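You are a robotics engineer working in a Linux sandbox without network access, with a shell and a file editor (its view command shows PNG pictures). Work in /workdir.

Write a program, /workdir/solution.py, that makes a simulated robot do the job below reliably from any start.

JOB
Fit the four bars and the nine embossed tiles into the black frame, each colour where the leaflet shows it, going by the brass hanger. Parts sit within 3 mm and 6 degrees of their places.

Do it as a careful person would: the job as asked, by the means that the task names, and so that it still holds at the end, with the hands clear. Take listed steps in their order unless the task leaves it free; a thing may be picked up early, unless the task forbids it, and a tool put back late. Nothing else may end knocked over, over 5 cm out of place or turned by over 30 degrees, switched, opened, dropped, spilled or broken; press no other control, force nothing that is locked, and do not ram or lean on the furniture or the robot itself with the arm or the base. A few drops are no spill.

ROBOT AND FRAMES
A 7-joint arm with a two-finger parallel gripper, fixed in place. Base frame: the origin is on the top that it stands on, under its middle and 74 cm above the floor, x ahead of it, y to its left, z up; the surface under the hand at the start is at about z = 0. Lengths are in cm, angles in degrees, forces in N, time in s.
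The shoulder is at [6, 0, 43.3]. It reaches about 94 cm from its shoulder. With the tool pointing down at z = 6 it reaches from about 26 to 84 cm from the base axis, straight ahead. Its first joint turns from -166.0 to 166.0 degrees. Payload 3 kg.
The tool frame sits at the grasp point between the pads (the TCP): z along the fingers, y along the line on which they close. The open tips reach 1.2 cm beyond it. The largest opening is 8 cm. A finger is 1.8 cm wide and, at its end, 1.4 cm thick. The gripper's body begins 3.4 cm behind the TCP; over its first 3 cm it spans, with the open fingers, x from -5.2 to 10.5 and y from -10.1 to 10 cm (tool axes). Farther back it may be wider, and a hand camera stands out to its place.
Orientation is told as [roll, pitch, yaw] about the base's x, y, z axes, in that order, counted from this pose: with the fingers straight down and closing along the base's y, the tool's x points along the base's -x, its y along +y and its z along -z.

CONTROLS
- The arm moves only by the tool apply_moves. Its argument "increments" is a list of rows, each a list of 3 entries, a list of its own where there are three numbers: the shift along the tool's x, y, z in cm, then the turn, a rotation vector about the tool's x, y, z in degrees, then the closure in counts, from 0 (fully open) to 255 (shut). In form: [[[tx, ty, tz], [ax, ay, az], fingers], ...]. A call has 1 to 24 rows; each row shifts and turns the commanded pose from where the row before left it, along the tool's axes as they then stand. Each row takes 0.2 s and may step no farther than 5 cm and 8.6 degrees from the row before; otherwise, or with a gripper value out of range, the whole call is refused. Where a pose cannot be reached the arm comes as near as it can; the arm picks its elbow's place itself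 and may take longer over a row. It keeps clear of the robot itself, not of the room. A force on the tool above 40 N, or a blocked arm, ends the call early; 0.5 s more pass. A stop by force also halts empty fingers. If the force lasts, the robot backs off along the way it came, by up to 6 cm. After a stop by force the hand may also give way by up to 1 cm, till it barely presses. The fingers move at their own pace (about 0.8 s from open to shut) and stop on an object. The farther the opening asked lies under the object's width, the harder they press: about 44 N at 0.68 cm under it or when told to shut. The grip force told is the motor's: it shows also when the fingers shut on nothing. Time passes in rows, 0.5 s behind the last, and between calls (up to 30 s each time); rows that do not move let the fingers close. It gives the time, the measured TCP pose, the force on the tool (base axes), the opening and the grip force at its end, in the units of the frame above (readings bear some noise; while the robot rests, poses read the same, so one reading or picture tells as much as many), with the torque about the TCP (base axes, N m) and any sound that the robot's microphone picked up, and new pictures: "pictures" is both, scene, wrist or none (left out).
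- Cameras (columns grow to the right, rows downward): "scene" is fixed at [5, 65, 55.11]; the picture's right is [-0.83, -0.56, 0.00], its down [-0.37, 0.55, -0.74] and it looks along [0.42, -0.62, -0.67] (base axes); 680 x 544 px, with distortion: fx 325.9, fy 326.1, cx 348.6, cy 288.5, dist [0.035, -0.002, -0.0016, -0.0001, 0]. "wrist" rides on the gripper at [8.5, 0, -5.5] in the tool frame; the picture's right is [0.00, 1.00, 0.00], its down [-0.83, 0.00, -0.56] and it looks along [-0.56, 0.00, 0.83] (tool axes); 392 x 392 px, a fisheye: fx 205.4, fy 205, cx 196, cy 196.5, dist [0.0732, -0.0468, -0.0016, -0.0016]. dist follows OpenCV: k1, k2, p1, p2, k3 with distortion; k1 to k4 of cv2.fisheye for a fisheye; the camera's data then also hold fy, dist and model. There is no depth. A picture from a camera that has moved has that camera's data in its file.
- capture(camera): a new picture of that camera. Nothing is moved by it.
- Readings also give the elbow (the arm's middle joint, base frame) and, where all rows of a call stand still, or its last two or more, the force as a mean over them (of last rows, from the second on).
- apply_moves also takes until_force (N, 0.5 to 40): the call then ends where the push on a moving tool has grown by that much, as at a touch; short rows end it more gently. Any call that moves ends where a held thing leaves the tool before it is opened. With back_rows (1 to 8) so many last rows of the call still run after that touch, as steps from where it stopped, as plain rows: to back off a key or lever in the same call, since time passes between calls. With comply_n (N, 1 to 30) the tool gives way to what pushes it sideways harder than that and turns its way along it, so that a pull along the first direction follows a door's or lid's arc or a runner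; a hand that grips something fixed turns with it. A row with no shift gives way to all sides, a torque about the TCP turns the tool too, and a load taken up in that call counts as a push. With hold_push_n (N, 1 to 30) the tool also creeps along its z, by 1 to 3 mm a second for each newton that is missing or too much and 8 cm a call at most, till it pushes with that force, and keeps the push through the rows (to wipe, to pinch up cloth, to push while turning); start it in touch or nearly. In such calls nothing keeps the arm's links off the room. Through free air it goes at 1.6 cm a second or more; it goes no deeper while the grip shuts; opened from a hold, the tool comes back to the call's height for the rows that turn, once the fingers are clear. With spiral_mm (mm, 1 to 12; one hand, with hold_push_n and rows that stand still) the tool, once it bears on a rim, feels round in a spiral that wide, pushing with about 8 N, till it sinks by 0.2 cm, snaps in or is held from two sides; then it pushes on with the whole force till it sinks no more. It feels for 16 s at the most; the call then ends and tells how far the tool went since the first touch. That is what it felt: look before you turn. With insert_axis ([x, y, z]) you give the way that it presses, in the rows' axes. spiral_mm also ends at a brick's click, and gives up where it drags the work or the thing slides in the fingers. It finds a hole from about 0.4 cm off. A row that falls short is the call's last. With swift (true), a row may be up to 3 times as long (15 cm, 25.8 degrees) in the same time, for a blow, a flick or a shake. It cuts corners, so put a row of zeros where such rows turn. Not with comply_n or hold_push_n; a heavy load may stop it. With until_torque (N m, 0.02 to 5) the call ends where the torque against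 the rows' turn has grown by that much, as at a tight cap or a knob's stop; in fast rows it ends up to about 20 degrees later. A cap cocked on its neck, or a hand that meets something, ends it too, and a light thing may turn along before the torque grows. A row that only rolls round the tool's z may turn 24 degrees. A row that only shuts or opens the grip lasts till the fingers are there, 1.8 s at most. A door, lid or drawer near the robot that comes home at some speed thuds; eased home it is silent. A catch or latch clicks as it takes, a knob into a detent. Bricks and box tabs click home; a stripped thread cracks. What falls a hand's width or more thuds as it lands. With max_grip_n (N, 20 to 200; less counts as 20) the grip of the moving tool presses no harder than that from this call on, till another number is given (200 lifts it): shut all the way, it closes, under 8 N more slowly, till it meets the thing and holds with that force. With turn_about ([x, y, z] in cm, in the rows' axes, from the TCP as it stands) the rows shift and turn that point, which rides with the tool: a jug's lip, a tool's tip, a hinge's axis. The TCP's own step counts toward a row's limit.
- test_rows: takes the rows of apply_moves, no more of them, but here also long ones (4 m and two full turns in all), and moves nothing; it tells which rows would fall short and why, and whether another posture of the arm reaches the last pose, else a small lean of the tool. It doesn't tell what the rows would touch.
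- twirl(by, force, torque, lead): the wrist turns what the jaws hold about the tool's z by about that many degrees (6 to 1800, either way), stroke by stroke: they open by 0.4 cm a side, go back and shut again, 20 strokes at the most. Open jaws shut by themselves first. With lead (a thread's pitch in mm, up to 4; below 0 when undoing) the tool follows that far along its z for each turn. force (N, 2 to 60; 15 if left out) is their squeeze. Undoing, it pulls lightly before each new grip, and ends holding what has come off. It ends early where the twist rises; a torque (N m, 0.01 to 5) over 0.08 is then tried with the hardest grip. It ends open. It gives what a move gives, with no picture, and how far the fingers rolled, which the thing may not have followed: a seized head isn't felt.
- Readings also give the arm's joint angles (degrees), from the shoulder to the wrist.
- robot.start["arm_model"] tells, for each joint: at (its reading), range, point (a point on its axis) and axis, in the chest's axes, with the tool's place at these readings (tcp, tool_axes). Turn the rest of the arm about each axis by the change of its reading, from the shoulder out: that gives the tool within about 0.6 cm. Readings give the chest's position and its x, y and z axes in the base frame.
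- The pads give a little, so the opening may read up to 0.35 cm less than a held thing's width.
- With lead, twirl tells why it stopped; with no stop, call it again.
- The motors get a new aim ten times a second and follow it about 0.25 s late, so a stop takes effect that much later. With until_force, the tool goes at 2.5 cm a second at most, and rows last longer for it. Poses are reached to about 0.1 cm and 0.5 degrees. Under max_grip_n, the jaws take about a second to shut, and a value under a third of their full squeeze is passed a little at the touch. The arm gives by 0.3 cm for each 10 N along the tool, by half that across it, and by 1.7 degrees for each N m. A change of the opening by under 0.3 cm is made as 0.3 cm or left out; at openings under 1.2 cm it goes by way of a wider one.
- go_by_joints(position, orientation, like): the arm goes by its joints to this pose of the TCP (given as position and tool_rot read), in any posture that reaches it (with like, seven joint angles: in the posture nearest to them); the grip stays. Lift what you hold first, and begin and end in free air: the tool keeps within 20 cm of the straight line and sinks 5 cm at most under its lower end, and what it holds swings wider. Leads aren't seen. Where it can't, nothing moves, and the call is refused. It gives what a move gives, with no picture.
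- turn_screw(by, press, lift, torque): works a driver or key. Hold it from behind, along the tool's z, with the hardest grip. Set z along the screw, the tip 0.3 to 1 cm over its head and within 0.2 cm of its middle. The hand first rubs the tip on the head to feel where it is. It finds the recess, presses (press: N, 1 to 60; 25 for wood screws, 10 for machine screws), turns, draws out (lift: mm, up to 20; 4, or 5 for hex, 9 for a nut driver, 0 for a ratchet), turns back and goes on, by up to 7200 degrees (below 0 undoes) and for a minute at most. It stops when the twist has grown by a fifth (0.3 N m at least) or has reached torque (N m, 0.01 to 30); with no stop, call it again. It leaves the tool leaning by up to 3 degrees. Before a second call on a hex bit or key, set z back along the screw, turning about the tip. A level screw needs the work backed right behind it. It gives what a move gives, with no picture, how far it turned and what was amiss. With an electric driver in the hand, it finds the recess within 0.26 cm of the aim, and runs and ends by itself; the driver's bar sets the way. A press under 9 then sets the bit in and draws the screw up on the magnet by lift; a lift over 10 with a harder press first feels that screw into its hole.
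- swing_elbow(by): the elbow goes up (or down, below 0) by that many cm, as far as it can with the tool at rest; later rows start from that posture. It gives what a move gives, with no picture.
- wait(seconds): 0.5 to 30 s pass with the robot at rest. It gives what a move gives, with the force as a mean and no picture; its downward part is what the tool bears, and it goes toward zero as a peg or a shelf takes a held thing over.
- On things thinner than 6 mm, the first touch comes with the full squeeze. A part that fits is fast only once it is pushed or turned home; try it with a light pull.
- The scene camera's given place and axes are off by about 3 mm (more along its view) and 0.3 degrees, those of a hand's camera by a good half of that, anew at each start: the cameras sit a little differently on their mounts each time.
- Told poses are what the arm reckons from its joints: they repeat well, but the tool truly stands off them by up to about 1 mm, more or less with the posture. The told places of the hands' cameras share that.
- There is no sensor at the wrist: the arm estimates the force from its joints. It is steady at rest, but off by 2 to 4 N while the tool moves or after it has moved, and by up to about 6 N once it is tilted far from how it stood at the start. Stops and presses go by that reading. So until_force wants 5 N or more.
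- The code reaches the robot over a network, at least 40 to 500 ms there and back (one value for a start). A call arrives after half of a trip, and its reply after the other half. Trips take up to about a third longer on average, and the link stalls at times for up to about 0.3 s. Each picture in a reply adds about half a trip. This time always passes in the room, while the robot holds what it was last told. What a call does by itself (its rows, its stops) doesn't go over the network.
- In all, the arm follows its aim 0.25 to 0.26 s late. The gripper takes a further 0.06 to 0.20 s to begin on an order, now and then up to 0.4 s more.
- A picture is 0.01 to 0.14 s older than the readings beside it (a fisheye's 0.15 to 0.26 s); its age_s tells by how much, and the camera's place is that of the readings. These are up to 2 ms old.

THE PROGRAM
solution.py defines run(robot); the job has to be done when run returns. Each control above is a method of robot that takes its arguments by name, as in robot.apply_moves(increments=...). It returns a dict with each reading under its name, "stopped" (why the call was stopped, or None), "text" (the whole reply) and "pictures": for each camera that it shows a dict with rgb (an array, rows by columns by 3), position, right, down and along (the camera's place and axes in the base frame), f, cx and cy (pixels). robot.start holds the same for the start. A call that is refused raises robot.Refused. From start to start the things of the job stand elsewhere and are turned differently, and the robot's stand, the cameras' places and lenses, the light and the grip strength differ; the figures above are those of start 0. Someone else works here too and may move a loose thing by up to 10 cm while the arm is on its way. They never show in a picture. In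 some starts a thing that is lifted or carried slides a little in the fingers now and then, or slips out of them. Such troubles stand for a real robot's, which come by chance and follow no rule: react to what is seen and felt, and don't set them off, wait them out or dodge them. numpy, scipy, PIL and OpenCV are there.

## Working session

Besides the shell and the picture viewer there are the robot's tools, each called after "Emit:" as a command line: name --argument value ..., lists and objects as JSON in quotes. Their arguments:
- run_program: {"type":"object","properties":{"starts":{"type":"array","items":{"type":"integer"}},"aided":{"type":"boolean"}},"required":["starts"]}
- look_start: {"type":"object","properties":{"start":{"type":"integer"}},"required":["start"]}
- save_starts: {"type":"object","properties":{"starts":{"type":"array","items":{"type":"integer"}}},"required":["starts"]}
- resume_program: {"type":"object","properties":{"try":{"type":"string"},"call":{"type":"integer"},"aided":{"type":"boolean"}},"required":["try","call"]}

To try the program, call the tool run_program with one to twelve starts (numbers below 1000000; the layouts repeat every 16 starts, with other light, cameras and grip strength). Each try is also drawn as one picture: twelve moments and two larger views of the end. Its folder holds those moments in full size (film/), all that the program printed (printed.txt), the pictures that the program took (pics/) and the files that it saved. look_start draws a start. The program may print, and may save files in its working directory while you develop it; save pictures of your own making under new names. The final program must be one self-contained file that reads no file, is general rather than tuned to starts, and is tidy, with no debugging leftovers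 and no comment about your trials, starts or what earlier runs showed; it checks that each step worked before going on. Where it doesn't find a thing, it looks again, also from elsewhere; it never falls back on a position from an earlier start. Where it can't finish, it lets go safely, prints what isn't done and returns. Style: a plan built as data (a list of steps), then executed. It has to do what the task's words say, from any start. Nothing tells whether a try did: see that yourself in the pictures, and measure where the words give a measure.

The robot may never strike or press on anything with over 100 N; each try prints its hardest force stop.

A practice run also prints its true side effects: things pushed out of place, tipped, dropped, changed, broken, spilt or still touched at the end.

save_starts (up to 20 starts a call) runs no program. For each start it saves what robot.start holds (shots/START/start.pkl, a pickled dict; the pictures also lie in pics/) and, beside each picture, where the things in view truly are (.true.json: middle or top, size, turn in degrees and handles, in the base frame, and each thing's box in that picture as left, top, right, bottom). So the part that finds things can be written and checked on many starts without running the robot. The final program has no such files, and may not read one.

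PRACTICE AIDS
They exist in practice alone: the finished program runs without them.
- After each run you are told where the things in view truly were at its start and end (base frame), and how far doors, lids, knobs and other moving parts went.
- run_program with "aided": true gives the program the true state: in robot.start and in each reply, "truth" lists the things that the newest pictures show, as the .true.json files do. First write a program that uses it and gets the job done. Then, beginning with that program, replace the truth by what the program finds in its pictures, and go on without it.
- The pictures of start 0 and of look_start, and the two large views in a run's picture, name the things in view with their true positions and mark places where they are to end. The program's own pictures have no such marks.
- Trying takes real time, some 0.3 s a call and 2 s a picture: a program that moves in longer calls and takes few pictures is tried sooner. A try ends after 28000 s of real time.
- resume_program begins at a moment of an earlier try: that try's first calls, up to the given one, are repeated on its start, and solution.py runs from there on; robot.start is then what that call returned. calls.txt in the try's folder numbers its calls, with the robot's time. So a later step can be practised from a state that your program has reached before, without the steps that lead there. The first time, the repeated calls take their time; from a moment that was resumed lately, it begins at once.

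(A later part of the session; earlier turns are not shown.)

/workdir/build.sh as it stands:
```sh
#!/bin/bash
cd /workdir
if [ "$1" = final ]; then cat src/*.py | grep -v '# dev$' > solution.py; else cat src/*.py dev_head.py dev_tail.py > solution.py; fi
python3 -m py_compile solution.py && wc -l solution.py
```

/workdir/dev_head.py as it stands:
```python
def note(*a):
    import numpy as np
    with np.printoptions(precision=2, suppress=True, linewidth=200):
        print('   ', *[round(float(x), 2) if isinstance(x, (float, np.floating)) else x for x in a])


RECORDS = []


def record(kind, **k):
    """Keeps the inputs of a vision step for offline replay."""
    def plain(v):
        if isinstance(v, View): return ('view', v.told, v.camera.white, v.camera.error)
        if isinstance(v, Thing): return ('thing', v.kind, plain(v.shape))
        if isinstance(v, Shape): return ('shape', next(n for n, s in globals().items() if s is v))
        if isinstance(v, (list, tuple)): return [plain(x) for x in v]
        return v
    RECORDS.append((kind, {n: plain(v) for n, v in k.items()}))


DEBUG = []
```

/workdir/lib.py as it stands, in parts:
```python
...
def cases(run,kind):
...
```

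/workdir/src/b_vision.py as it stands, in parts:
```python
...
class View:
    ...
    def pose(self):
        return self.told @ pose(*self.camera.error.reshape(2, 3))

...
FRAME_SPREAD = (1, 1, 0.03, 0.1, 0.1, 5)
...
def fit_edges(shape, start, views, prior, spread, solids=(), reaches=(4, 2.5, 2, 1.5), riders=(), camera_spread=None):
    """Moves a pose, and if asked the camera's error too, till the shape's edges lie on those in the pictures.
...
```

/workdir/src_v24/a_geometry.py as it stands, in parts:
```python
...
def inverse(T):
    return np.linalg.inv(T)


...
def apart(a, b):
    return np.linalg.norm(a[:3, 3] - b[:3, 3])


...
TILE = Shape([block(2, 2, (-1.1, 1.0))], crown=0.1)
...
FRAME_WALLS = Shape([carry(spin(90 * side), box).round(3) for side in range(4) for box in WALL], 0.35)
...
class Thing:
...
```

```bash
cd /workdir && cat > t59.py <<'E'
from lib import *
rng=np.random.default_rng(1); res=[]
for run in sys.argv[1:]:
    C=list(cases(run,'frame'))
    for c in C[-5:-2]+C[5:6]+C[14:15]:
        flat=c.flat; parts=[]; loose=[]
        for sh,T in c.solids:
            S=inverse(flat)@T
            if np.abs(S[:2,3]).max()<6.2 and S[2,3]<2.0:
                S[2,3]=1.7 if sh is TILE else 1.2
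                parts.append(Thing('x',sh,T,S))
            else: loose.append((sh,T))
        for k in range(4):
            d=0 if k==0 else rng.uniform(0.8,10); a=rng.uniform(0,6.28)
            f=flat@pose((d*np.cos(a),d*np.sin(a),0),(0,0,0 if k<2 else rng.uniform(-8,8)))
            fits=[fit_edges(FRAME_WALLS,f,[c.view],f,FRAME_SPREAD,loose,r,parts) for r in ((3,2,1.5),(7,5,3,2,1.5))]
            if all(s<.85 for _,s in fits):
                fits+=[fit_edges(FRAME_WALLS,st,[c.view],f,FRAME_SPREAD,loose,(4,3,2,1.5),parts) for st in f@pose(0.45*np.array([(1,0,0),(-1,0,0),(0,1,0),(0,-1,0)]))]
            T,s=max(fits,key=lambda x:x[1]); res.append((run,c.view.call,d,s,apart(T,f),apart(T,flat)))
print('right',sorted((round(r[3],2),round(r[4],2)) for r in res if r[2]==0)[:6])
print('wrong',sorted(((round(r[3],2),round(r[4],2),round(r[5],1)) for r in res if r[2]>0 and r[5]>0.5),reverse=True)[:8], sum(r[2]>0 for r in res))
E
export OMP_NUM_THREADS=1; (timeout 550 python3 t59.py 044_start338 044_start295 034_start82 034_start83 044_start316 | sed 's/np.float64//g' > o1.txt &  timeout 550 python3 t59.py 024_start67 024_start72 024_start75 044_start265 044_start263 | sed 's/np.float64//g' > o2.txt; wait); cat o1.txt o2.txt
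```

```text
right [((0.63), (0.08)), ((0.69), (0.07)), ((0.7), (0.08)), ((0.73), (0.06)), ((0.77), (0.09)), ((0.77), (0.19))]
wrong [((0.58), (0.84), (5.5)), ((0.56), (0.66), (1.4)), ((0.54), (0.38), (0.5)), ((0.52), (0.82), (2.7)), ((0.52), (0.55), (3.8)), ((0.5), (0.87), (1.2)), ((0.5), (0.68), (2.0)), ((0.49), (0.55), (2.6))] 75
right [((0.7), (0.52)), ((0.71), (0.08)), ((0.73), (0.05)), ((0.75), (0.44)), ((0.76), (0.23)), ((0.78), (0.2))]
wrong [((0.64), (1.03), (1.4)), ((0.61), (0.85), (5.5)), ((0.59), (0.24), (1.1)), ((0.58), (0.89), (1.3)), ((0.58), (0.58), (1.5)), ((0.54), (0.45), (2.9)), ((0.51), (0.87), (1.2)), ((0.5), (0.93), (5.4))] 75
```

```bash
cd /workdir && ./build.sh final && python3 lint.py; grep -n -i -E 'note\(|record\(|DEBUG|# dev|truth|open\(|pickle|trial|earlier' solution.py; awk 'length>120 {print FNR": "length}' solution.py; cp solution.py final_v26.py; rm -rf src_v26; cp -r src src_v26; md5sum solution.py; ls runs | grep -E 'start1(0[0-9]|1[0-9]|2[0-9])$'
```

```text
1815 solution.py
unused def run 1798
e8381ccaf3bfab05dbe920484e8ca206  solution.py
```

Emit:
run_program --starts '[100,101,102,103,104,105,106,107,108,109,110,111]' --aided false

```text
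start 100: the program ran to its end; ended at 619 s after 370 calls; force stops 0; side effects: none; picture: runs/045_start100/film.png
truly, at the start (base frame, cm): tile frame middle [31.6, 19.4, 0.9], turned -80.0 degrees; dark bar middle [18.0, 44.3, 1.4], turned 55.0 degrees; dark bar middle [31.8, 47.8, 1.4], turned 90.0 degrees; pale bar middle [25.6, 46.2, 1.4], turned -92.0 degrees; pale bar middle [40.7, 39.7, 1.4], turned 80.0 degrees; purple embossed tile middle [25.9, -4.9, 1.9], turned -16.0 degrees; orange embossed tile middle [42.9, -15.1, 1.6], turned 56.0 degrees; teal embossed tile middle [19.5, -6.6, 1.9], turned -89.0 degrees; green embossed tile middle [19.7, -14.2, 1.9], turned -89.0 degrees; silver embossed tile middle [42.0, -1.6, 1.7], turned -93.0 degrees; pink embossed tile middle [19.4, 1.0, 1.9], turned -89.0 degrees; red embossed tile middle [34.7, -6.2, 1.9], turned -89.0 degrees; blue embossed tile middle [28.2, 4.7, 1.9], turned 176.0 degrees; yellow embossed tile middle [28.6, -18.9, 1.9], turned 121.0 degrees; frame bar board middle [29.1, 47.1, 0.4], turned -92.0 degrees; tile panel leaflet middle [55.9, 19.8, 13.3], turned -93.0 degrees
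truly, at the end (base frame, cm): tile frame middle [32.0, 19.0, 0.9], turned -80.0 degrees; dark bar middle [28.7, 18.4, 1.2], turned 100.0 degrees; dark bar middle [34.0, 19.4, 1.2], turned 100.0 degrees; pale bar middle [31.8, 16.2, 1.2], turned -170.0 degrees; pale bar middle [30.9, 21.5, 1.2], turned 10.0 degrees; purple embossed tile middle [25.0, 23.2, 1.7], turned 10.0 degrees; orange embossed tile middle [26.0, 17.8, 1.7], turned 101.0 degrees; teal embossed tile middle [26.9, 12.5, 1.7], turned -80.0 degrees; green embossed tile middle [30.3, 24.1, 1.7], turned -80.0 degrees; silver embossed tile middle [31.5, 18.9, 1.7], turned 10.0 degrees; pink embossed tile middle [32.2, 13.5, 1.7], turned -80.0 degrees; red embossed tile middle [35.7, 25.1, 1.7], turned 10.0 degrees; blue embossed tile middle [36.6, 19.8, 1.7], turned -80.0 degrees; yellow embossed tile middle [37.6, 14.5, 1.7], turned -170.0 degrees; tile panel leaflet middle [55.9, 19.8, 13.3], turned -93.0 degrees; frame bar board middle [29.2, 47.1, 0.4], turned -92.0 degrees
Trouble at 'fit the second dark bar': stopped in row 8: the held thing left the tool; the commanded pose is now the measured one
Trouble at 'fit the yellow tile': the yellow tile is not where it was
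All four bars and nine tiles sit in the frame.

start 101: the program ran to its end; ended at 554 s after 338 calls; force stops 0; side effects: none; picture: runs/045_start101/film.png
truly, at the start (base frame, cm): tile frame middle [28.6, 35.6, 0.9], turned -97.0 degrees; dark bar middle [21.2, 56.3, 1.4], turned -82.0 degrees; dark bar middle [32.4, 61.9, 1.4], turned -85.0 degrees; pale bar middle [27.4, 61.5, 1.4], turned -85.0 degrees; pale bar middle [35.8, 51.5, 1.4], turned -176.0 degrees; purple embossed tile middle [28.0, 7.5, 1.9], turned -90.0 degrees; orange embossed tile middle [35.9, -7.4, 1.7], turned 81.0 degrees; teal embossed tile middle [20.4, 7.5, 1.9], turned -90.0 degrees; green embossed tile middle [20.4, -0.1, 1.9], turned -90.0 degrees; silver embossed tile middle [35.7, 19.4, 1.9], turned 91.0 degrees; pink embossed tile middle [20.4, 15.1, 1.9], turned -90.0 degrees; red embossed tile middle [40.1, 3.8, 1.9], turned -163.0 degrees; blue embossed tile middle [26.5, 20.2, 1.7], turned 116.0 degrees; yellow embossed tile middle [28.0, -0.1, 1.9], turned -90.0 degrees; tile panel leaflet middle [57.9, 42.3, 13.3], turned -91.0 degrees; inked tile board middle [29.0, 6.5, 0.4], turned -90.0 degrees
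truly, at the end (base frame, cm): tile frame middle [27.7, 35.4, 0.9], turned -97.0 degrees; dark bar middle [29.7, 35.1, 1.2], turned -97.0 degrees; dark bar middle [24.4, 35.8, 1.2], turned -97.0 degrees; pale bar middle [26.7, 32.8, 1.2], turned 173.0 degrees; pale bar middle [27.4, 38.1, 1.2], turned 173.0 degrees; purple embossed tile middle [22.3, 41.4, 1.7], turned -97.0 degrees; orange embossed tile middle [21.6, 36.0, 1.7], turned 173.0 degrees; teal embossed tile middle [21.0, 30.7, 1.7], turned -96.0 degrees; green embossed tile middle [27.7, 40.9, 1.7], turned -97.0 degrees; silver embossed tile middle [27.0, 35.5, 1.7], turned 83.0 degrees; pink embossed tile middle [26.3, 30.0, 1.7], turned -97.0 degrees; red embossed tile middle [33.0, 40.2, 1.7], turned -97.0 degrees; blue embossed tile middle [32.3, 34.8, 1.7], turned 83.0 degrees; yellow embossed tile middle [31.7, 29.5, 1.7], turned -7.0 degrees; tile panel leaflet middle [57.9, 42.3, 13.3], turned -91.0 degrees; inked tile board middle [29.0, 6.5, 0.4], turned -90.0 degrees
All four bars and nine tiles sit in the frame.

start 102: the program ran to its end; ended at 841 s after 430 calls; force stops 0; side effects: none; picture: runs/045_start102/film.png
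truly, at the start (base frame, cm): tile frame middle [35.0, 31.9, 0.9], turned -91.0 degrees; dark bar middle [14.6, 52.7, 1.1], turned -123.0 degrees; dark bar middle [32.0, 58.2, 1.4], turned -104.0 degrees; pale bar middle [26.3, 60.6, 1.4], turned -90.0 degrees; pale bar middle [38.7, 54.4, 1.4], turned -99.0 degrees; purple embossed tile middle [29.5, 6.7, 1.9], turned 6.0 degrees; orange embossed tile middle [42.4, -5.4, 1.6], turned 74.0 degrees; teal embossed tile middle [20.3, 8.7, 1.9], turned -94.0 degrees; green embossed tile middle [19.8, 1.1, 1.9], turned -94.0 degrees; silver embossed tile middle [35.9, 15.4, 1.9], turned -94.0 degrees; pink embossed tile middle [22.4, 15.7, 1.9], turned -25.0 degrees; red embossed tile middle [36.1, 6.1, 1.9], turned 148.0 degrees; blue embossed tile middle [28.4, 15.8, 1.9], turned -94.0 degrees; yellow embossed tile middle [27.4, 0.7, 1.9], turned -94.0 degrees; inked tile board middle [28.8, 7.2, 0.4], turned -94.0 degrees; tile panel leaflet middle [56.8, 42.5, 13.3], turned -91.0 degrees
truly, at the end (base frame, cm): tile frame middle [34.5, 31.5, 0.9], turned -91.0 degrees; dark bar middle [31.2, 31.5, 1.2], turned -91.0 degrees; dark bar middle [36.5, 31.4, 1.2], turned -91.0 degrees; pale bar middle [33.8, 28.7, 1.2], turned 179.0 degrees; pale bar middle [33.9, 34.2, 1.2], turned 179.0 degrees; purple embossed tile middle [28.5, 37.0, 1.7], turned -2.0 degrees; orange embossed tile middle [28.4, 31.4, 1.7], turned 89.0 degrees; teal embossed tile middle [28.3, 26.1, 1.7], turned -91.0 degrees; green embossed tile middle [33.9, 36.8, 1.7], turned -91.0 degrees; silver embossed tile middle [33.8, 31.4, 1.7], turned -91.0 degrees; pink embossed tile middle [33.8, 26.0, 1.7], turned -1.0 degrees; red embossed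 tile middle [39.2, 36.7, 1.7], turned 179.0 degrees; blue embossed tile middle [39.1, 31.3, 1.7], turned -91.0 degrees; yellow embossed tile middle [39.2, 26.0, 1.7], turned -1.0 degrees; tile panel leaflet middle [56.8, 42.5, 13.3], turned -91.0 degrees; frame bar board middle [29.8, 61.6, 0.4], turned -90.0 degrees
Trouble at 'fit the teal tile': the fingers missed the teal tile
Trouble at 'fit the orange tile': stopped in row 6: the held thing left the tool; the commanded pose is now the measured one
Trouble at 'fit the orange tile': stopped in row 5: the held thing left the tool; the commanded pose is now the measured one
All four bars and nine tiles sit in the frame.

start 103: the program ran to its end; ended at 612 s after 352 calls; force stops 0; side effects: none; picture: runs/045_start103/film.png
truly, at the start (base frame, cm): tile frame middle [28.8, 34.5, 0.9], turned -83.0 degrees; dark bar middle [18.0, 57.2, 1.4], turned -53.0 degrees; dark bar middle [29.4, 62.8, 1.4], turned -79.0 degrees; pale bar middle [28.4, 54.6, 1.4], turned 101.0 degrees; pale bar middle [34.7, 69.2, 1.4], turned 77.0 degrees; purple embossed tile middle [28.2, 10.9, 1.9], turned 31.0 degrees; orange embossed tile middle [42.3, -1.0, 1.7], turned -72.0 degrees; teal embossed tile middle [21.3, 10.4, 1.9], turned -99.0 degrees; green embossed tile middle [20.2, 2.9, 1.9], turned -99.0 degrees; silver embossed tile middle [42.2, 18.8, 1.9], turned 89.0 degrees; pink embossed tile middle [22.5, 17.9, 1.9], turned -99.0 degrees; red embossed tile middle [39.3, 13.0, 1.9], turned -162.0 degrees; blue embossed tile middle [30.0, 18.3, 1.9], turned 123.0 degrees; yellow embossed tile middle [28.9, -1.1, 1.9], turned 29.0 degrees; craft foil roll middle [63.0, -18.0, 7.5], turned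 90.0 degrees; inked tile board middle [29.7, 8.1, 0.4], turned -99.0 degrees
truly, at the end (base frame, cm): tile frame middle [28.7, 34.3, 0.9], turned -83.0 degrees; dark bar middle [30.8, 34.6, 1.2], turned -83.0 degrees; dark bar middle [25.4, 33.9, 1.2], turned -83.0 degrees; pale bar middle [27.8, 36.9, 1.2], turned 7.0 degrees; pale bar middle [28.4, 31.5, 1.2], turned 7.0 degrees; purple embossed tile middle [22.0, 38.8, 1.7], turned 6.0 degrees; orange embossed tile middle [22.7, 33.4, 1.7], turned 7.0 degrees; teal embossed tile middle [23.4, 28.1, 1.7], turned -83.0 degrees; green embossed tile middle [27.4, 39.5, 1.7], turned -83.0 degrees; silver embossed tile middle [28.0, 34.1, 1.7], turned 97.0 degrees; pink embossed tile middle [28.8, 28.8, 1.7], turned -83.0 degrees; red embossed tile middle [32.8, 40.2, 1.7], turned -83.0 degrees; blue embossed tile middle [33.4, 34.9, 1.7], turned 98.0 degrees; yellow embossed tile middle [34.1, 29.6, 1.7], turned 98.0 degrees; tile panel leaflet middle [58.5, 39.1, 13.3], turned -90.0 degrees; inked tile board middle [29.7, 8.1, 0.4], turned -99.0 degrees
Trouble at 'fit the red tile': stopped in row 9: the held thing left the tool; the commanded pose is now the measured one
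All four bars and nine tiles sit in the frame.

start 104: the program ran to its end; ended at 490 s after 334 calls; force stops 0; side effects: none; picture: runs/045_start104/film.png
truly, at the start (base frame, cm): tile frame middle [33.0, 35.3, 0.9], turned -89.0 degrees; dark bar middle [13.4, 55.9, 1.1], turned 54.0 degrees; dark bar middle [30.5, 62.4, 1.4], turned -93.0 degrees; pale bar middle [25.5, 62.7, 1.4], turned -93.0 degrees; pale bar middle [35.9, 54.6, 1.4], turned 97.0 degrees; purple embossed tile middle [28.4, 7.0, 1.9], turned -89.0 degrees; orange embossed tile middle [43.0, -6.0, 1.8], turned -109.0 degrees; teal embossed tile middle [20.8, 6.9, 1.9], turned -89.0 degrees; green embossed tile middle [20.9, -0.7, 1.9], turned -89.0 degrees; silver embossed tile middle [36.4, 13.3, 1.9], turned -175.0 degrees; pink embossed tile middle [20.7, 14.5, 1.9], turned -89.0 degrees; red embossed tile middle [37.8, 7.0, 1.9], turned 146.0 degrees; blue embossed tile middle [33.6, 20.2, 1.6], turned 90.0 degrees; yellow embossed tile middle [34.9, -4.9, 1.9], turned -50.0 degrees; tile panel leaflet middle [58.1, 36.3, 13.3], turned -90.0 degrees; inked tile board middle [29.4, 6.0, 0.4], turned -89.0 degrees
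truly, at the end (base frame, cm): tile frame middle [33.1, 35.4, 0.9], turned -88.0 degrees; dark bar middle [29.8, 35.2, 1.2], turned 92.0 degrees; dark bar middle [35.2, 35.4, 1.2], turned -88.0 degrees; pale bar middle [32.6, 32.6, 1.2], turned -178.0 degrees; pale bar middle [32.4, 38.0, 1.2], turned 2.0 degrees; purple embossed tile middle [26.8, 40.4, 1.7], turned -88.0 degrees; orange embossed tile middle [27.0, 35.0, 1.7], turned -88.0 degrees; teal embossed tile middle [27.2, 29.6, 1.7], turned -88.0 degrees; green embossed tile middle [32.2, 40.6, 1.7], turned -88.0 degrees; silver embossed tile middle [32.5, 35.3, 1.7], turned -178.0 degrees; pink embossed tile middle [32.6, 29.9, 1.7], turned -88.0 degrees; red embossed tile middle [37.6, 40.8, 1.7], turned -178.0 degrees; blue embossed tile middle [37.8, 35.4, 1.7], turned -178.0 degrees; yellow embossed tile middle [38.0, 30.2, 1.7], turned 3.0 degrees; tile panel leaflet middle [58.1, 36.3, 13.3], turned -90.0 degrees; frame bar board middle [29.1, 63.5, 0.4], turned -93.0 degrees
All four bars and nine tiles sit in the frame.

start 105: the program ran to its end; ended at 629 s after 392 calls; force stops 0; side effects: none; picture: runs/045_start105/film.png
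truly, at the start (base frame, cm): tile frame middle [30.0, 34.6, 0.9], turned -5.0 degrees; dark bar middle [19.6, 54.6, 1.4], turned 108.0 degrees; dark bar middle [29.6, 61.3, 1.4], turned -81.0 degrees; pale bar middle [24.7, 60.5, 1.4], turned -81.0 degrees; pale bar middle [40.1, 65.4, 1.4], turned -150.0 degrees; purple embossed tile middle [31.5, 8.6, 1.9], turned -94.0 degrees; orange embossed tile middle [42.9, -1.0, 1.7], turned -93.0 degrees; teal embossed tile middle [20.4, 7.5, 1.9], turned -90.0 degrees; green embossed tile middle [21.7, -5.3, 1.9], turned -97.0 degrees; silver embossed tile middle [35.6, 15.1, 1.9], turned -90.0 degrees; pink embossed tile middle [20.4, 15.1, 1.9], turned -90.0 degrees; red embossed tile middle [42.6, 7.5, 1.8], turned -125.0 degrees; blue embossed tile middle [27.1, 16.9, 1.9], turned 30.0 degrees; yellow embossed tile middle [30.6, -6.2, 1.9], turned 138.0 degrees; tile panel leaflet middle [57.4, 37.3, 13.3], turned -93.0 degrees; frame bar board middle [28.0, 62.1, 0.4], turned -81.0 degrees
truly, at the end (base frame, cm): tile frame middle [28.9, 33.8, 0.9], turned -6.0 degrees; dark bar middle [29.1, 35.8, 1.2], turned 174.0 degrees; dark bar middle [28.5, 30.5, 1.2], turned 174.0 degrees; pale bar middle [26.1, 33.4, 1.2], turned -96.0 degrees; pale bar middle [31.5, 32.9, 1.2], turned -96.0 degrees; purple embossed tile middle [22.9, 28.3, 1.7], turned -96.0 degrees; orange embossed tile middle [28.2, 27.7, 1.7], turned -6.0 degrees; teal embossed tile middle [33.6, 27.2, 1.7], turned -5.0 degrees; green embossed tile middle [23.4, 33.7, 1.7], turned -6.0 degrees; silver embossed tile middle [28.8, 33.1, 1.7], turned -97.0 degrees; pink embossed tile middle [34.2, 32.5, 1.7], turned 174.0 degrees; red embossed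 tile middle [24.1, 39.1, 1.7], turned -96.0 degrees; blue embossed tile middle [29.4, 38.4, 1.7], turned 84.0 degrees; yellow embossed tile middle [34.6, 37.9, 1.7], turned 174.0 degrees; tile panel leaflet middle [57.4, 37.3, 13.3], turned -93.0 degrees; frame bar board middle [28.0, 62.1, 0.4], turned -81.0 degrees
Trouble at 'fit the second dark bar': stopped in row 4: the held thing left the tool; the commanded pose is now the measured one
All four bars and nine tiles sit in the frame.

start 106: the program ran to its end; ended at 587 s after 369 calls; force stops 0; side effects: none; picture: runs/045_start106/film.png
truly, at the start (base frame, cm): tile frame middle [31.2, 21.4, 0.9], turned -108.0 degrees; dark bar middle [15.5, 45.4, 1.3], turned -148.0 degrees; dark bar middle [31.7, 45.8, 1.4], turned 82.0 degrees; pale bar middle [26.1, 51.7, 1.4], turned -92.0 degrees; pale bar middle [36.1, 51.3, 1.4], turned -92.0 degrees; purple embossed tile middle [27.0, -3.0, 1.9], turned -95.0 degrees; orange embossed tile middle [41.2, -14.0, 1.8], turned 149.0 degrees; teal embossed tile middle [19.6, -4.0, 1.9], turned -94.0 degrees; green embossed tile middle [19.0, -11.6, 1.9], turned -94.0 degrees; silver embossed tile middle [36.8, 5.5, 1.9], turned -140.0 degrees; pink embossed tile middle [20.2, 3.6, 1.9], turned -94.0 degrees; red embossed tile middle [42.3, -4.0, 1.6], turned 95.0 degrees; blue embossed tile middle [27.7, 3.0, 1.9], turned -94.0 degrees; yellow embossed tile middle [26.8, -9.0, 1.9], turned -122.0 degrees; tile panel leaflet middle [56.5, 22.6, 13.3], turned -92.0 degrees; frame bar board middle [29.6, 52.5, 0.4], turned -92.0 degrees
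truly, at the end (base frame, cm): tile frame middle [30.8, 21.3, 0.9], turned -108.0 degrees; dark bar middle [27.6, 22.3, 1.2], turned -108.0 degrees; dark bar middle [32.8, 20.7, 1.2], turned 72.0 degrees; pale bar middle [29.4, 18.9, 1.2], turned 162.0 degrees; pale bar middle [31.0, 24.1, 1.2], turned 162.0 degrees; purple embossed tile middle [26.6, 28.4, 1.7], turned -108.0 degrees; orange embossed tile middle [25.1, 23.0, 1.7], turned -108.0 degrees; teal embossed tile middle [23.3, 18.0, 1.7], turned -108.0 degrees; green embossed tile middle [31.8, 26.6, 1.7], turned -108.0 degrees; silver embossed tile middle [30.2, 21.5, 1.7], turned -108.0 degrees; pink embossed tile middle [28.5, 16.3, 1.7], turned -108.0 degrees; red embossed tile middle [36.9, 25.0, 1.7], turned 162.0 degrees; blue embossed tile middle [35.2, 19.8, 1.7], turned -108.0 degrees; yellow embossed tile middle [33.6, 14.8, 1.7], turned -18.0 degrees; tile panel leaflet middle [56.5, 22.6, 13.3], turned -92.0 degrees; frame bar board middle [29.6, 52.5, 0.4], turned -92.0 degrees
Trouble at 'fit the yellow tile': the fingers met something on their way to the yellow tile
All four bars and nine tiles sit in the frame.

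start 107: the program ran to its end; ended at 564 s after 343 calls; force stops 0; side effects: none; picture: runs/045_start107/film.png
truly, at the start (base frame, cm): tile frame middle [34.3, 14.7, 0.9], turned -88.0 degrees; dark bar middle [16.6, 31.5, 1.3], turned -140.0 degrees; dark bar middle [31.1, 43.0, 1.4], turned -86.0 degrees; pale bar middle [26.1, 42.7, 1.4], turned -86.0 degrees; pale bar middle [38.5, 47.1, 1.4], turned 116.0 degrees; purple embossed tile middle [31.5, -10.3, 1.9], turned -6.0 degrees; orange embossed tile middle [37.5, -24.4, 1.9], turned 78.0 degrees; teal embossed tile middle [23.8, -10.5, 1.9], turned 97.0 degrees; green embossed tile middle [20.8, -19.6, 1.9], turned -92.0 degrees; silver embossed tile middle [40.5, 0.6, 1.6], turned -70.0 degrees; pink embossed tile middle [21.3, -4.4, 1.9], turned -92.0 degrees; red embossed tile middle [43.5, -11.6, 1.7], turned 168.0 degrees; blue embossed tile middle [28.9, -4.7, 1.9], turned -92.0 degrees; yellow embossed tile middle [26.5, -23.0, 1.9], turned 180.0 degrees; tile panel leaflet middle [58.3, 13.2, 13.3], turned -90.0 degrees; frame bar board middle [29.5, 43.9, 0.4], turned -86.0 degrees
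truly, at the end (base frame, cm): tile frame middle [33.8, 15.1, 0.9], turned -89.0 degrees; dark bar middle [35.8, 15.1, 1.2], turned 91.0 degrees; dark bar middle [30.4, 15.0, 1.2], turned -89.0 degrees; pale bar middle [33.1, 17.8, 1.2], turned -179.0 degrees; pale bar middle [33.2, 12.4, 1.2], turned 1.0 degrees; purple embossed tile middle [27.6, 20.4, 1.7], turned 91.0 degrees; orange embossed tile middle [27.8, 15.0, 1.7], turned 92.0 degrees; teal embossed tile middle [27.8, 9.4, 1.7], turned 91.0 degrees; green embossed tile middle [33.0, 20.4, 1.7], turned 1.0 degrees; silver embossed tile middle [33.1, 15.1, 1.7], turned -89.0 degrees; pink embossed tile middle [33.2, 9.6, 1.7], turned -88.0 degrees; red embossed tile middle [38.4, 20.6, 1.7], turned -178.0 degrees; blue embossed tile middle [38.4, 15.1, 1.7], turned 1.0 degrees; yellow embossed tile middle [38.7, 9.7, 1.7], turned -88.0 degrees; tile panel leaflet middle [58.3, 13.2, 13.3], turned -90.0 degrees; frame bar board middle [29.5, 43.9, 0.4], turned -86.0 degrees
All four bars and nine tiles sit in the frame.

start 108: the program ran to its end; ended at 535 s after 347 calls; force stops 0; side effects: none; picture: runs/045_start108/film.png
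truly, at the start (base frame, cm): tile frame middle [29.0, 26.2, 0.9], turned -89.0 degrees; dark bar middle [18.3, 44.9, 1.3], turned -170.0 degrees; dark bar middle [32.5, 55.4, 1.4], turned -85.0 degrees; pale bar middle [27.6, 54.9, 1.4], turned -85.0 degrees; pale bar middle [38.2, 59.9, 1.4], turned -105.0 degrees; purple embossed tile middle [27.8, -1.2, 1.9], turned -89.0 degrees; orange embossed tile middle [38.4, -10.9, 1.9], turned -80.0 degrees; teal embossed tile middle [20.2, -1.3, 1.9], turned -89.0 degrees; green embossed tile middle [20.4, -8.9, 1.9], turned -89.0 degrees; silver embossed tile middle [40.5, 5.8, 1.9], turned -1.0 degrees; pink embossed tile middle [20.0, 6.3, 1.9], turned -89.0 degrees; red embossed tile middle [39.4, -2.3, 1.9], turned 6.0 degrees; blue embossed tile middle [27.6, 6.4, 1.9], turned -89.0 degrees; yellow embossed tile middle [32.2, -13.2, 1.9], turned -120.0 degrees; frame bar board middle [30.9, 56.2, 0.4], turned -85.0 degrees; tile panel leaflet middle [57.4, 22.9, 13.3], turned -92.0 degrees
truly, at the end (base frame, cm): tile frame middle [28.7, 25.9, 0.9], turned -90.0 degrees; dark bar middle [30.8, 25.9, 1.2], turned -90.0 degrees; dark bar middle [25.4, 25.9, 1.2], turned -90.0 degrees; pale bar middle [28.1, 28.6, 1.2], turned -180.0 degrees; pale bar middle [28.1, 23.2, 1.2], turned -180.0 degrees; purple embossed tile middle [22.6, 31.4, 1.7], turned -90.0 degrees; orange embossed tile middle [22.7, 26.0, 1.7], turned 0.0 degrees; teal embossed tile middle [22.6, 20.5, 1.7], turned -90.0 degrees; green embossed tile middle [28.0, 31.3, 1.7], turned -90.0 degrees; silver embossed tile middle [28.1, 26.0, 1.7], turned 0.0 degrees; pink embossed tile middle [28.1, 20.5, 1.7], turned -90.0 degrees; red embossed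 tile middle [33.4, 31.4, 1.7], turned 90.0 degrees; blue embossed tile middle [33.4, 25.9, 1.7], turned 0.0 degrees; yellow embossed tile middle [33.5, 20.6, 1.7], turned -89.0 degrees; tile panel leaflet middle [57.4, 22.9, 13.3], turned -92.0 degrees; frame bar board middle [30.9, 56.2, 0.4], turned -85.0 degrees
All four bars and nine tiles sit in the frame.

start 109: the program ran to its end; ended at 519 s after 361 calls; force stops 0; side effects: none; picture: runs/045_start109/film.png
truly, at the start (base frame, cm): tile frame middle [29.7, 14.1, 0.9], turned -2.0 degrees; dark bar middle [20.5, 37.3, 1.4], turned 79.0 degrees; dark bar middle [33.6, 35.7, 1.4], turned 91.0 degrees; pale bar middle [25.9, 46.1, 1.4], turned -91.0 degrees; pale bar middle [41.1, 40.7, 1.4], turned 107.0 degrees; purple embossed tile middle [29.0, -13.3, 1.9], turned -84.0 degrees; orange embossed tile middle [42.1, -20.3, 1.9], turned 61.0 degrees; teal embossed tile middle [21.4, -14.1, 1.9], turned -84.0 degrees; green embossed tile middle [22.2, -21.7, 1.9], turned -84.0 degrees; silver embossed tile middle [35.8, -2.2, 1.9], turned 29.0 degrees; pink embossed tile middle [22.6, -8.2, 1.9], turned 94.0 degrees; red embossed tile middle [37.4, -9.6, 1.9], turned -117.0 degrees; blue embossed tile middle [28.1, -5.8, 1.9], turned -84.0 degrees; yellow embossed tile middle [33.4, -23.1, 1.9], turned 52.0 degrees; tile panel leaflet middle [58.2, 12.9, 13.3], turned -91.0 degrees; frame bar board middle [29.9, 42.7, 0.4], turned -86.0 degrees
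truly, at the end (base frame, cm): tile frame middle [30.2, 14.1, 0.9], turned -1.0 degrees; dark bar middle [30.1, 10.7, 1.2], turned -1.0 degrees; dark bar middle [30.2, 16.1, 1.2], turned -1.0 degrees; pale bar middle [32.8, 13.4, 1.2], turned -91.0 degrees; pale bar middle [27.5, 13.5, 1.2], turned 89.0 degrees; purple embossed tile middle [24.7, 8.0, 1.7], turned -1.0 degrees; orange embossed tile middle [30.0, 8.0, 1.7], turned 90.0 degrees; teal embossed tile middle [35.4, 7.9, 1.7], turned -1.0 degrees; green embossed tile middle [24.8, 13.5, 1.7], turned -91.0 degrees; silver embossed tile middle [30.2, 13.4, 1.7], turned 89.0 degrees; pink embossed tile middle [35.6, 13.4, 1.7], turned 179.0 degrees; red embossed tile middle [24.9, 19.0, 1.7], turned -1.0 degrees; blue embossed tile middle [30.2, 18.9, 1.7], turned -91.0 degrees; yellow embossed tile middle [35.5, 18.8, 1.7], turned 90.0 degrees; tile panel leaflet middle [58.2, 12.9, 13.3], turned -91.0 degrees; inked tile board middle [30.1, -14.2, 0.4], turned -84.0 degrees
All four bars and nine tiles sit in the frame.

start 110: the program ran to its end; ended at 619 s after 385 calls; force stops 0; side effects: none; picture: runs/045_start110/film.png
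truly, at the start (base frame, cm): tile frame middle [27.6, 26.6, 0.9], turned -84.0 degrees; dark bar middle [14.0, 46.4, 1.4], turned -68.0 degrees; dark bar middle [25.8, 55.6, 1.4], turned -78.0 degrees; pale bar middle [20.9, 54.6, 1.4], turned -78.0 degrees; pale bar middle [32.6, 62.2, 1.4], turned -35.0 degrees; purple embossed tile middle [24.9, -0.3, 1.9], turned -89.0 degrees; orange embossed tile middle [37.4, -16.4, 1.5], turned 38.0 degrees; teal embossed tile middle [17.3, -0.4, 1.9], turned -89.0 degrees; green embossed tile middle [17.5, -8.0, 1.9], turned -89.0 degrees; silver embossed tile middle [34.4, 10.2, 1.9], turned -35.0 degrees; pink embossed tile middle [17.1, 7.2, 1.9], turned -89.0 degrees; red embossed tile middle [35.2, -5.5, 1.9], turned -71.0 degrees; blue embossed tile middle [26.7, 10.3, 1.9], turned -57.0 degrees; yellow embossed tile middle [25.8, -14.7, 1.8], turned 163.0 degrees; frame bar board middle [24.1, 56.3, 0.4], turned -78.0 degrees; tile panel leaflet middle [51.0, 25.2, 13.3], turned -89.0 degrees
truly, at the end (base frame, cm): tile frame middle [27.6, 26.5, 0.9], turned -84.0 degrees; dark bar middle [29.7, 26.8, 1.2], turned -84.0 degrees; dark bar middle [24.3, 26.2, 1.2], turned -84.0 degrees; pale bar middle [26.7, 29.2, 1.2], turned -174.0 degrees; pale bar middle [27.3, 23.8, 1.2], turned 6.0 degrees; purple embossed tile middle [21.0, 31.2, 1.7], turned -84.0 degrees; orange embossed tile middle [21.6, 26.0, 1.7], turned 96.0 degrees; teal embossed tile middle [22.2, 20.4, 1.7], turned -84.0 degrees; green embossed tile middle [26.3, 31.8, 1.7], turned -84.0 degrees; silver embossed tile middle [26.9, 26.4, 1.7], turned 6.0 degrees; pink embossed tile middle [27.5, 21.0, 1.7], turned -83.0 degrees; red embossed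 tile middle [31.7, 32.4, 1.7], turned 6.0 degrees; blue embossed tile middle [32.3, 27.0, 1.7], turned 6.0 degrees; yellow embossed tile middle [32.9, 21.7, 1.7], turned -172.0 degrees; tile panel leaflet middle [51.0, 25.2, 13.3], turned -89.0 degrees; inked tile board middle [25.9, -1.2, 0.4], turned -89.0 degrees
Trouble at 'fit the pink tile': the pink tile could not be taken where it lay
All four bars and nine tiles sit in the frame.

start 111: the program ran to its end; ended at 612 s after 342 calls; force stops 0; side effects: none; picture: runs/045_start111/film.png
truly, at the start (base frame, cm): tile frame middle [29.8, 26.8, 0.9], turned -80.0 degrees; dark bar middle [21.1, 57.2, 1.4], turned -65.0 degrees; dark bar middle [33.3, 53.0, 1.4], turned -90.0 degrees; pale bar middle [28.3, 53.0, 1.4], turned -90.0 degrees; pale bar middle [39.4, 53.3, 1.4], turned -90.0 degrees; purple embossed tile middle [29.6, -4.3, 1.9], turned 88.0 degrees; orange embossed tile middle [42.6, -11.1, 1.9], turned -34.0 degrees; teal embossed tile middle [20.3, -3.7, 1.9], turned -82.0 degrees; green embossed tile middle [21.4, -11.3, 1.9], turned -82.0 degrees; silver embossed tile middle [38.9, 12.0, 1.7], turned 69.0 degrees; pink embossed tile middle [19.2, 3.8, 1.9], turned -82.0 degrees; red embossed tile middle [42.5, 2.3, 1.6], turned 125.0 degrees; blue embossed tile middle [24.8, 8.4, 1.9], turned 55.0 degrees; yellow embossed tile middle [31.6, -11.4, 1.9], turned -32.0 degrees; tile panel leaflet middle [57.6, 22.4, 13.3], turned -88.0 degrees; frame bar board middle [31.8, 54.0, 0.4], turned -90.0 degrees
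truly, at the end (base frame, cm): tile frame middle [30.2, 26.7, 0.9], turned -80.0 degrees; dark bar middle [26.9, 26.1, 1.2], turned -80.0 degrees; dark bar middle [32.2, 27.0, 1.2], turned -80.0 degrees; pale bar middle [29.1, 29.2, 1.2], turned -170.0 degrees; pale bar middle [30.0, 23.9, 1.2], turned -170.0 degrees; purple embossed tile middle [23.3, 31.0, 1.7], turned 99.0 degrees; orange embossed tile middle [24.3, 25.7, 1.7], turned 100.0 degrees; teal embossed tile middle [25.2, 20.2, 1.7], turned -81.0 degrees; green embossed tile middle [28.6, 31.9, 1.7], turned -80.0 degrees; silver embossed tile middle [29.6, 26.6, 1.7], turned -170.0 degrees; pink embossed tile middle [30.4, 21.2, 1.7], turned -80.0 degrees; red embossed tile middle [33.9, 32.7, 1.7], turned -170.0 degrees; blue embossed tile middle [34.8, 27.4, 1.7], turned 100.0 degrees; yellow embossed tile middle [35.7, 22.2, 1.7], turned 10.0 degrees; tile panel leaflet middle [57.6, 22.4, 13.3], turned -88.0 degrees; frame bar board middle [31.8, 54.0, 0.4], turned -90.0 degrees
All four bars and nine tiles sit in the frame.
```

```bash
cd /workdir && md5sum solution.py final_v26.py && wc -l solution.py && ls runs | tail -15 && ls runs/045_start102 runs/045_start102/film && cat runs/045_start102/printed.txt | tail -40
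```

```text
e8381ccaf3bfab05dbe920484e8ca206  solution.py
e8381ccaf3bfab05dbe920484e8ca206  final_v26.py
1815 solution.py
044_start338
044_start356
044_start96
045_start100
045_start101
045_start102
045_start103
045_start104
045_start105
045_start106
045_start107
045_start108
045_start109
045_start110
045_start111
runs/045_start102:
calls.txt
film
film.png
pics
printed.txt
solution.py

runs/045_start102/film:
00_0s.png
01_25s.png
02_89s.png
03_113s.png
04_144s.png
05_183s.png
06_268s.png
07_332s.png
08_419s.png
09_518s.png
10_745s.png
11_841s.png
Trouble at 'fit the teal tile': the fingers missed the teal tile
Trouble at 'fit the orange tile': stopped in row 6: the held thing left the tool; the commanded pose is now the measured one
Trouble at 'fit the orange tile': stopped in row 5: the held thing left the tool; the commanded pose is now the measured one
All four bars and nine tiles sit in the frame.
```

```bash
cd /workdir && ls && sed -n 1,140p solution.py
```

```text
__pycache__
b1.py
b10.py
b11.py
b12.py
b13.py
b14.py
b15.py
b16.py
b17.py
b18.py
b19.py
b2.py
b20.py
b21.py
b22.py
b23.py
b24.py
b3.py
b4.py
b5.py
b6.py
b7.py
b8.py
b9.py
base.py
both.sh
build.sh
cam.py
dev_beside.py
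dev_drop.py
dev_head.py
dev_roll.py
dev_roll2.py
dev_roll3.py
dev_roll4.py
dev_tail.py
dev_toss.py
dev_tumble.py
e_tidy.py
e_white.py
ed.py
ev.sh
ev2.sh
exp.py
final_v25.py
final_v26.py
kin.py
lg.py
lib.py
light.pkl
lint.py
lp.py
m.png
m2.png
meas.py
ml.py
mont.py
nn.sh
o1.txt
o2.txt
pics
replay.py
rr.sh
runs
seen.pkl
shots
solution.py
src
src_v12
src_v14
src_v15
src_v18
src_v22
src_v23
src_v24
src_v26
start0
t1.py
t10.py
t11.py
t12.py
t13.py
t14.py
t15.py
t16.py
t17.py
t18.py
t19.py
t2.py
t20.py
t21.py
t3.py
t30.py
t31.py
t32.py
t33.py
t34.py
t35.py
t36.py
t37.py
t38.py
t39.py
t4.py
t40.py
t41.py
t42.py
t43.py
t44.py
t45.py
t46.py
t47.py
t48.py
t49.py
t5.py
t50.py
t51.py
t52.py
t53.py
t54.py
t55.py
t56.py
t57.py
t58.py
t59.py
t6.py
t6dbg.py
t7.py
t8.py
t9.py
v
white.pkl
"""Builds the tile panel: four bars and nine tiles go into the frame as the leaflet shows.

Lengths are in cm, angles in degrees, poses are 4 x 4 matrices in the base frame.
"""
import copy
import heapq
import itertools
from collections.abc import Callable
from dataclasses import dataclass

import cv2
import numpy as np
from scipy.optimize import linear_sum_assignment
from scipy.spatial.transform import Rotation

# ---------------------------------------------------------------- poses

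TOOL_DOWN = np.diag([-1.0, 1.0, -1.0, 1.0])


def pose(position=(0, 0, 0), turn=(0, 0, 0)):
    """A pose from a position and a rotation vector; both may be stacks."""
    position, turn = np.broadcast_arrays(np.asarray(position, float), np.asarray(turn, float))
    out = np.zeros(position.shape[:-1] + (4, 4))
    out[..., :3, :3] = Rotation.from_rotvec(np.radians(turn)).as_matrix()
    out[..., :3, 3] = position
    out[..., 3, 3] = 1
    return out


def spin(yaw):
    return pose(turn=(0, 0, yaw))


def inverse(T):
    return np.linalg.inv(T)


def carry(T, points):
    """Points given in the axes of T, seen from outside; T may be a stack."""
    return points @ np.swapaxes(T[..., :3, :3], -1, -2) + T[..., None, :3, 3]


def offsets(T):
    """The six numbers that pose() would make T from."""
    return np.concatenate([T[..., :3, 3], Rotation.from_matrix(T[..., :3, :3]).as_rotvec(degrees=True)], -1)


def heading(T):
    return np.degrees(np.arctan2(T[1, 0], T[0, 0]))


def tilt(T):
    return np.degrees(np.arccos(np.clip(T[2, 2], -1, 1)))


def wrap(angle, period=360):
    return (angle + period / 2) % period - period / 2


def unit(vectors):
    return vectors / (np.linalg.norm(vectors, axis=-1, keepdims=True) + 1e-12)


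def tool_pose(position, yaw=0.0, pitch=0.0):
    return pose(position, (0, 0, yaw)) @ pose(turn=(0, pitch, 0)) @ TOOL_DOWN


def raised(T, height):
    return pose((0, 0, height)) @ T


def moved_to(T, x=None, z=None):
    return pose((0 if x is None else x - T[0, 3], 0, 0 if z is None else z - T[2, 3])) @ T


def levelled(T):
    return pose(T[:3, 3], (0, 0, heading(T)))


def apart(a, b):
    return np.linalg.norm(a[:3, 3] - b[:3, 3])


def alike(a, b):
    return apart(a, b) < 1 and np.linalg.norm(offsets(inverse(a) @ b)[3:]) < 7


def backed(T, distance):
    """A tool pose drawn back along its fingers."""
    return T @ pose((0, 0, -distance))


# ---------------------------------------------------------------- shapes

class Shape:
    """A solid made of boxes, with sample points along its edges; a crown on top takes room but shows no edges."""

    def __init__(self, boxes, spacing=0.25, crown=0.0):
        self.boxes = self.bulk = np.sort(np.array(boxes, float), axis=1)
        samples = {}
        for box, axis, sides in itertools.product(self.boxes, range(3), itertools.product((0, 1), repeat=2)):
            others = [i for i in range(3) if i != axis]
            count = max(2, round((box[1, axis] - box[0, axis]) / spacing))
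            points = np.zeros((count, 3))
            points[:, axis] = np.linspace(*box[:, axis], 2 * count + 1)[1::2]
            points[:, others] = box[sides, others]
            normals = np.eye(3)[others] * (2 * np.array(sides)[:, None] - 1)
            filled = sum(self.distance(points + 0.01 * np.array(signs) @ normals) < 0
                         for signs in itertools.product((-1, 1), repeat=2))
            for point in points[filled == 1]:
                samples[tuple(point.round(2))] = [point, np.eye(3)[axis], *normals]
        self.points, self.tangents, *self.normals = np.array(list(samples.values())).swapaxes(0, 1)
        self.bulk = self.boxes + [(0, 0, 0), (0, 0, crown)]
        self.low, self.high = self.bulk[:, 0].min(0), self.bulk[:, 1].max(0)
        self.corners = np.array(list(itertools.product(*zip(self.low, self.high))))

    def distance(self, points):
        """How far the points lie outside; below 0 inside."""
        over = np.maximum(self.bulk[:, 0] - points[:, None], points[:, None] - self.bulk[:, 1])
        return (np.linalg.norm(np.maximum(over, 0), axis=-1) + np.minimum(over.max(-1), 0)).min(1)

    def cast(self, origin, rays):
        """How far each ray goes till it meets the solid, and a number for the face it meets."""
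        ends = (self.boxes[None] - origin) / np.where(np.abs(rays) < 1e-9, 1e-9, rays)[:, None, None]
        enter, leave = ends.min(2), ends.max(2).min(-1)
        depth = enter.max(-1)
        depth[(depth >= leave) | (depth < 0)] = np.inf
        rows, box = np.arange(len(rays)), depth.argmin(1)
        axis = enter[rows, box].argmax(-1)
        level = self.boxes[box, (rays[rows, axis] < 0).astype(int), axis]
        return depth[rows, box], 3 * np.round(20 * level) + axis


def block(x, y, z):
    """A box from a range, or a half size, along each axis."""
    return np.array([(-side, side) if np.isscalar(side) else side for side in (x, y, z)], float).T


PITCH = 5.4          # from cell to cell; the bars lie half way between
```

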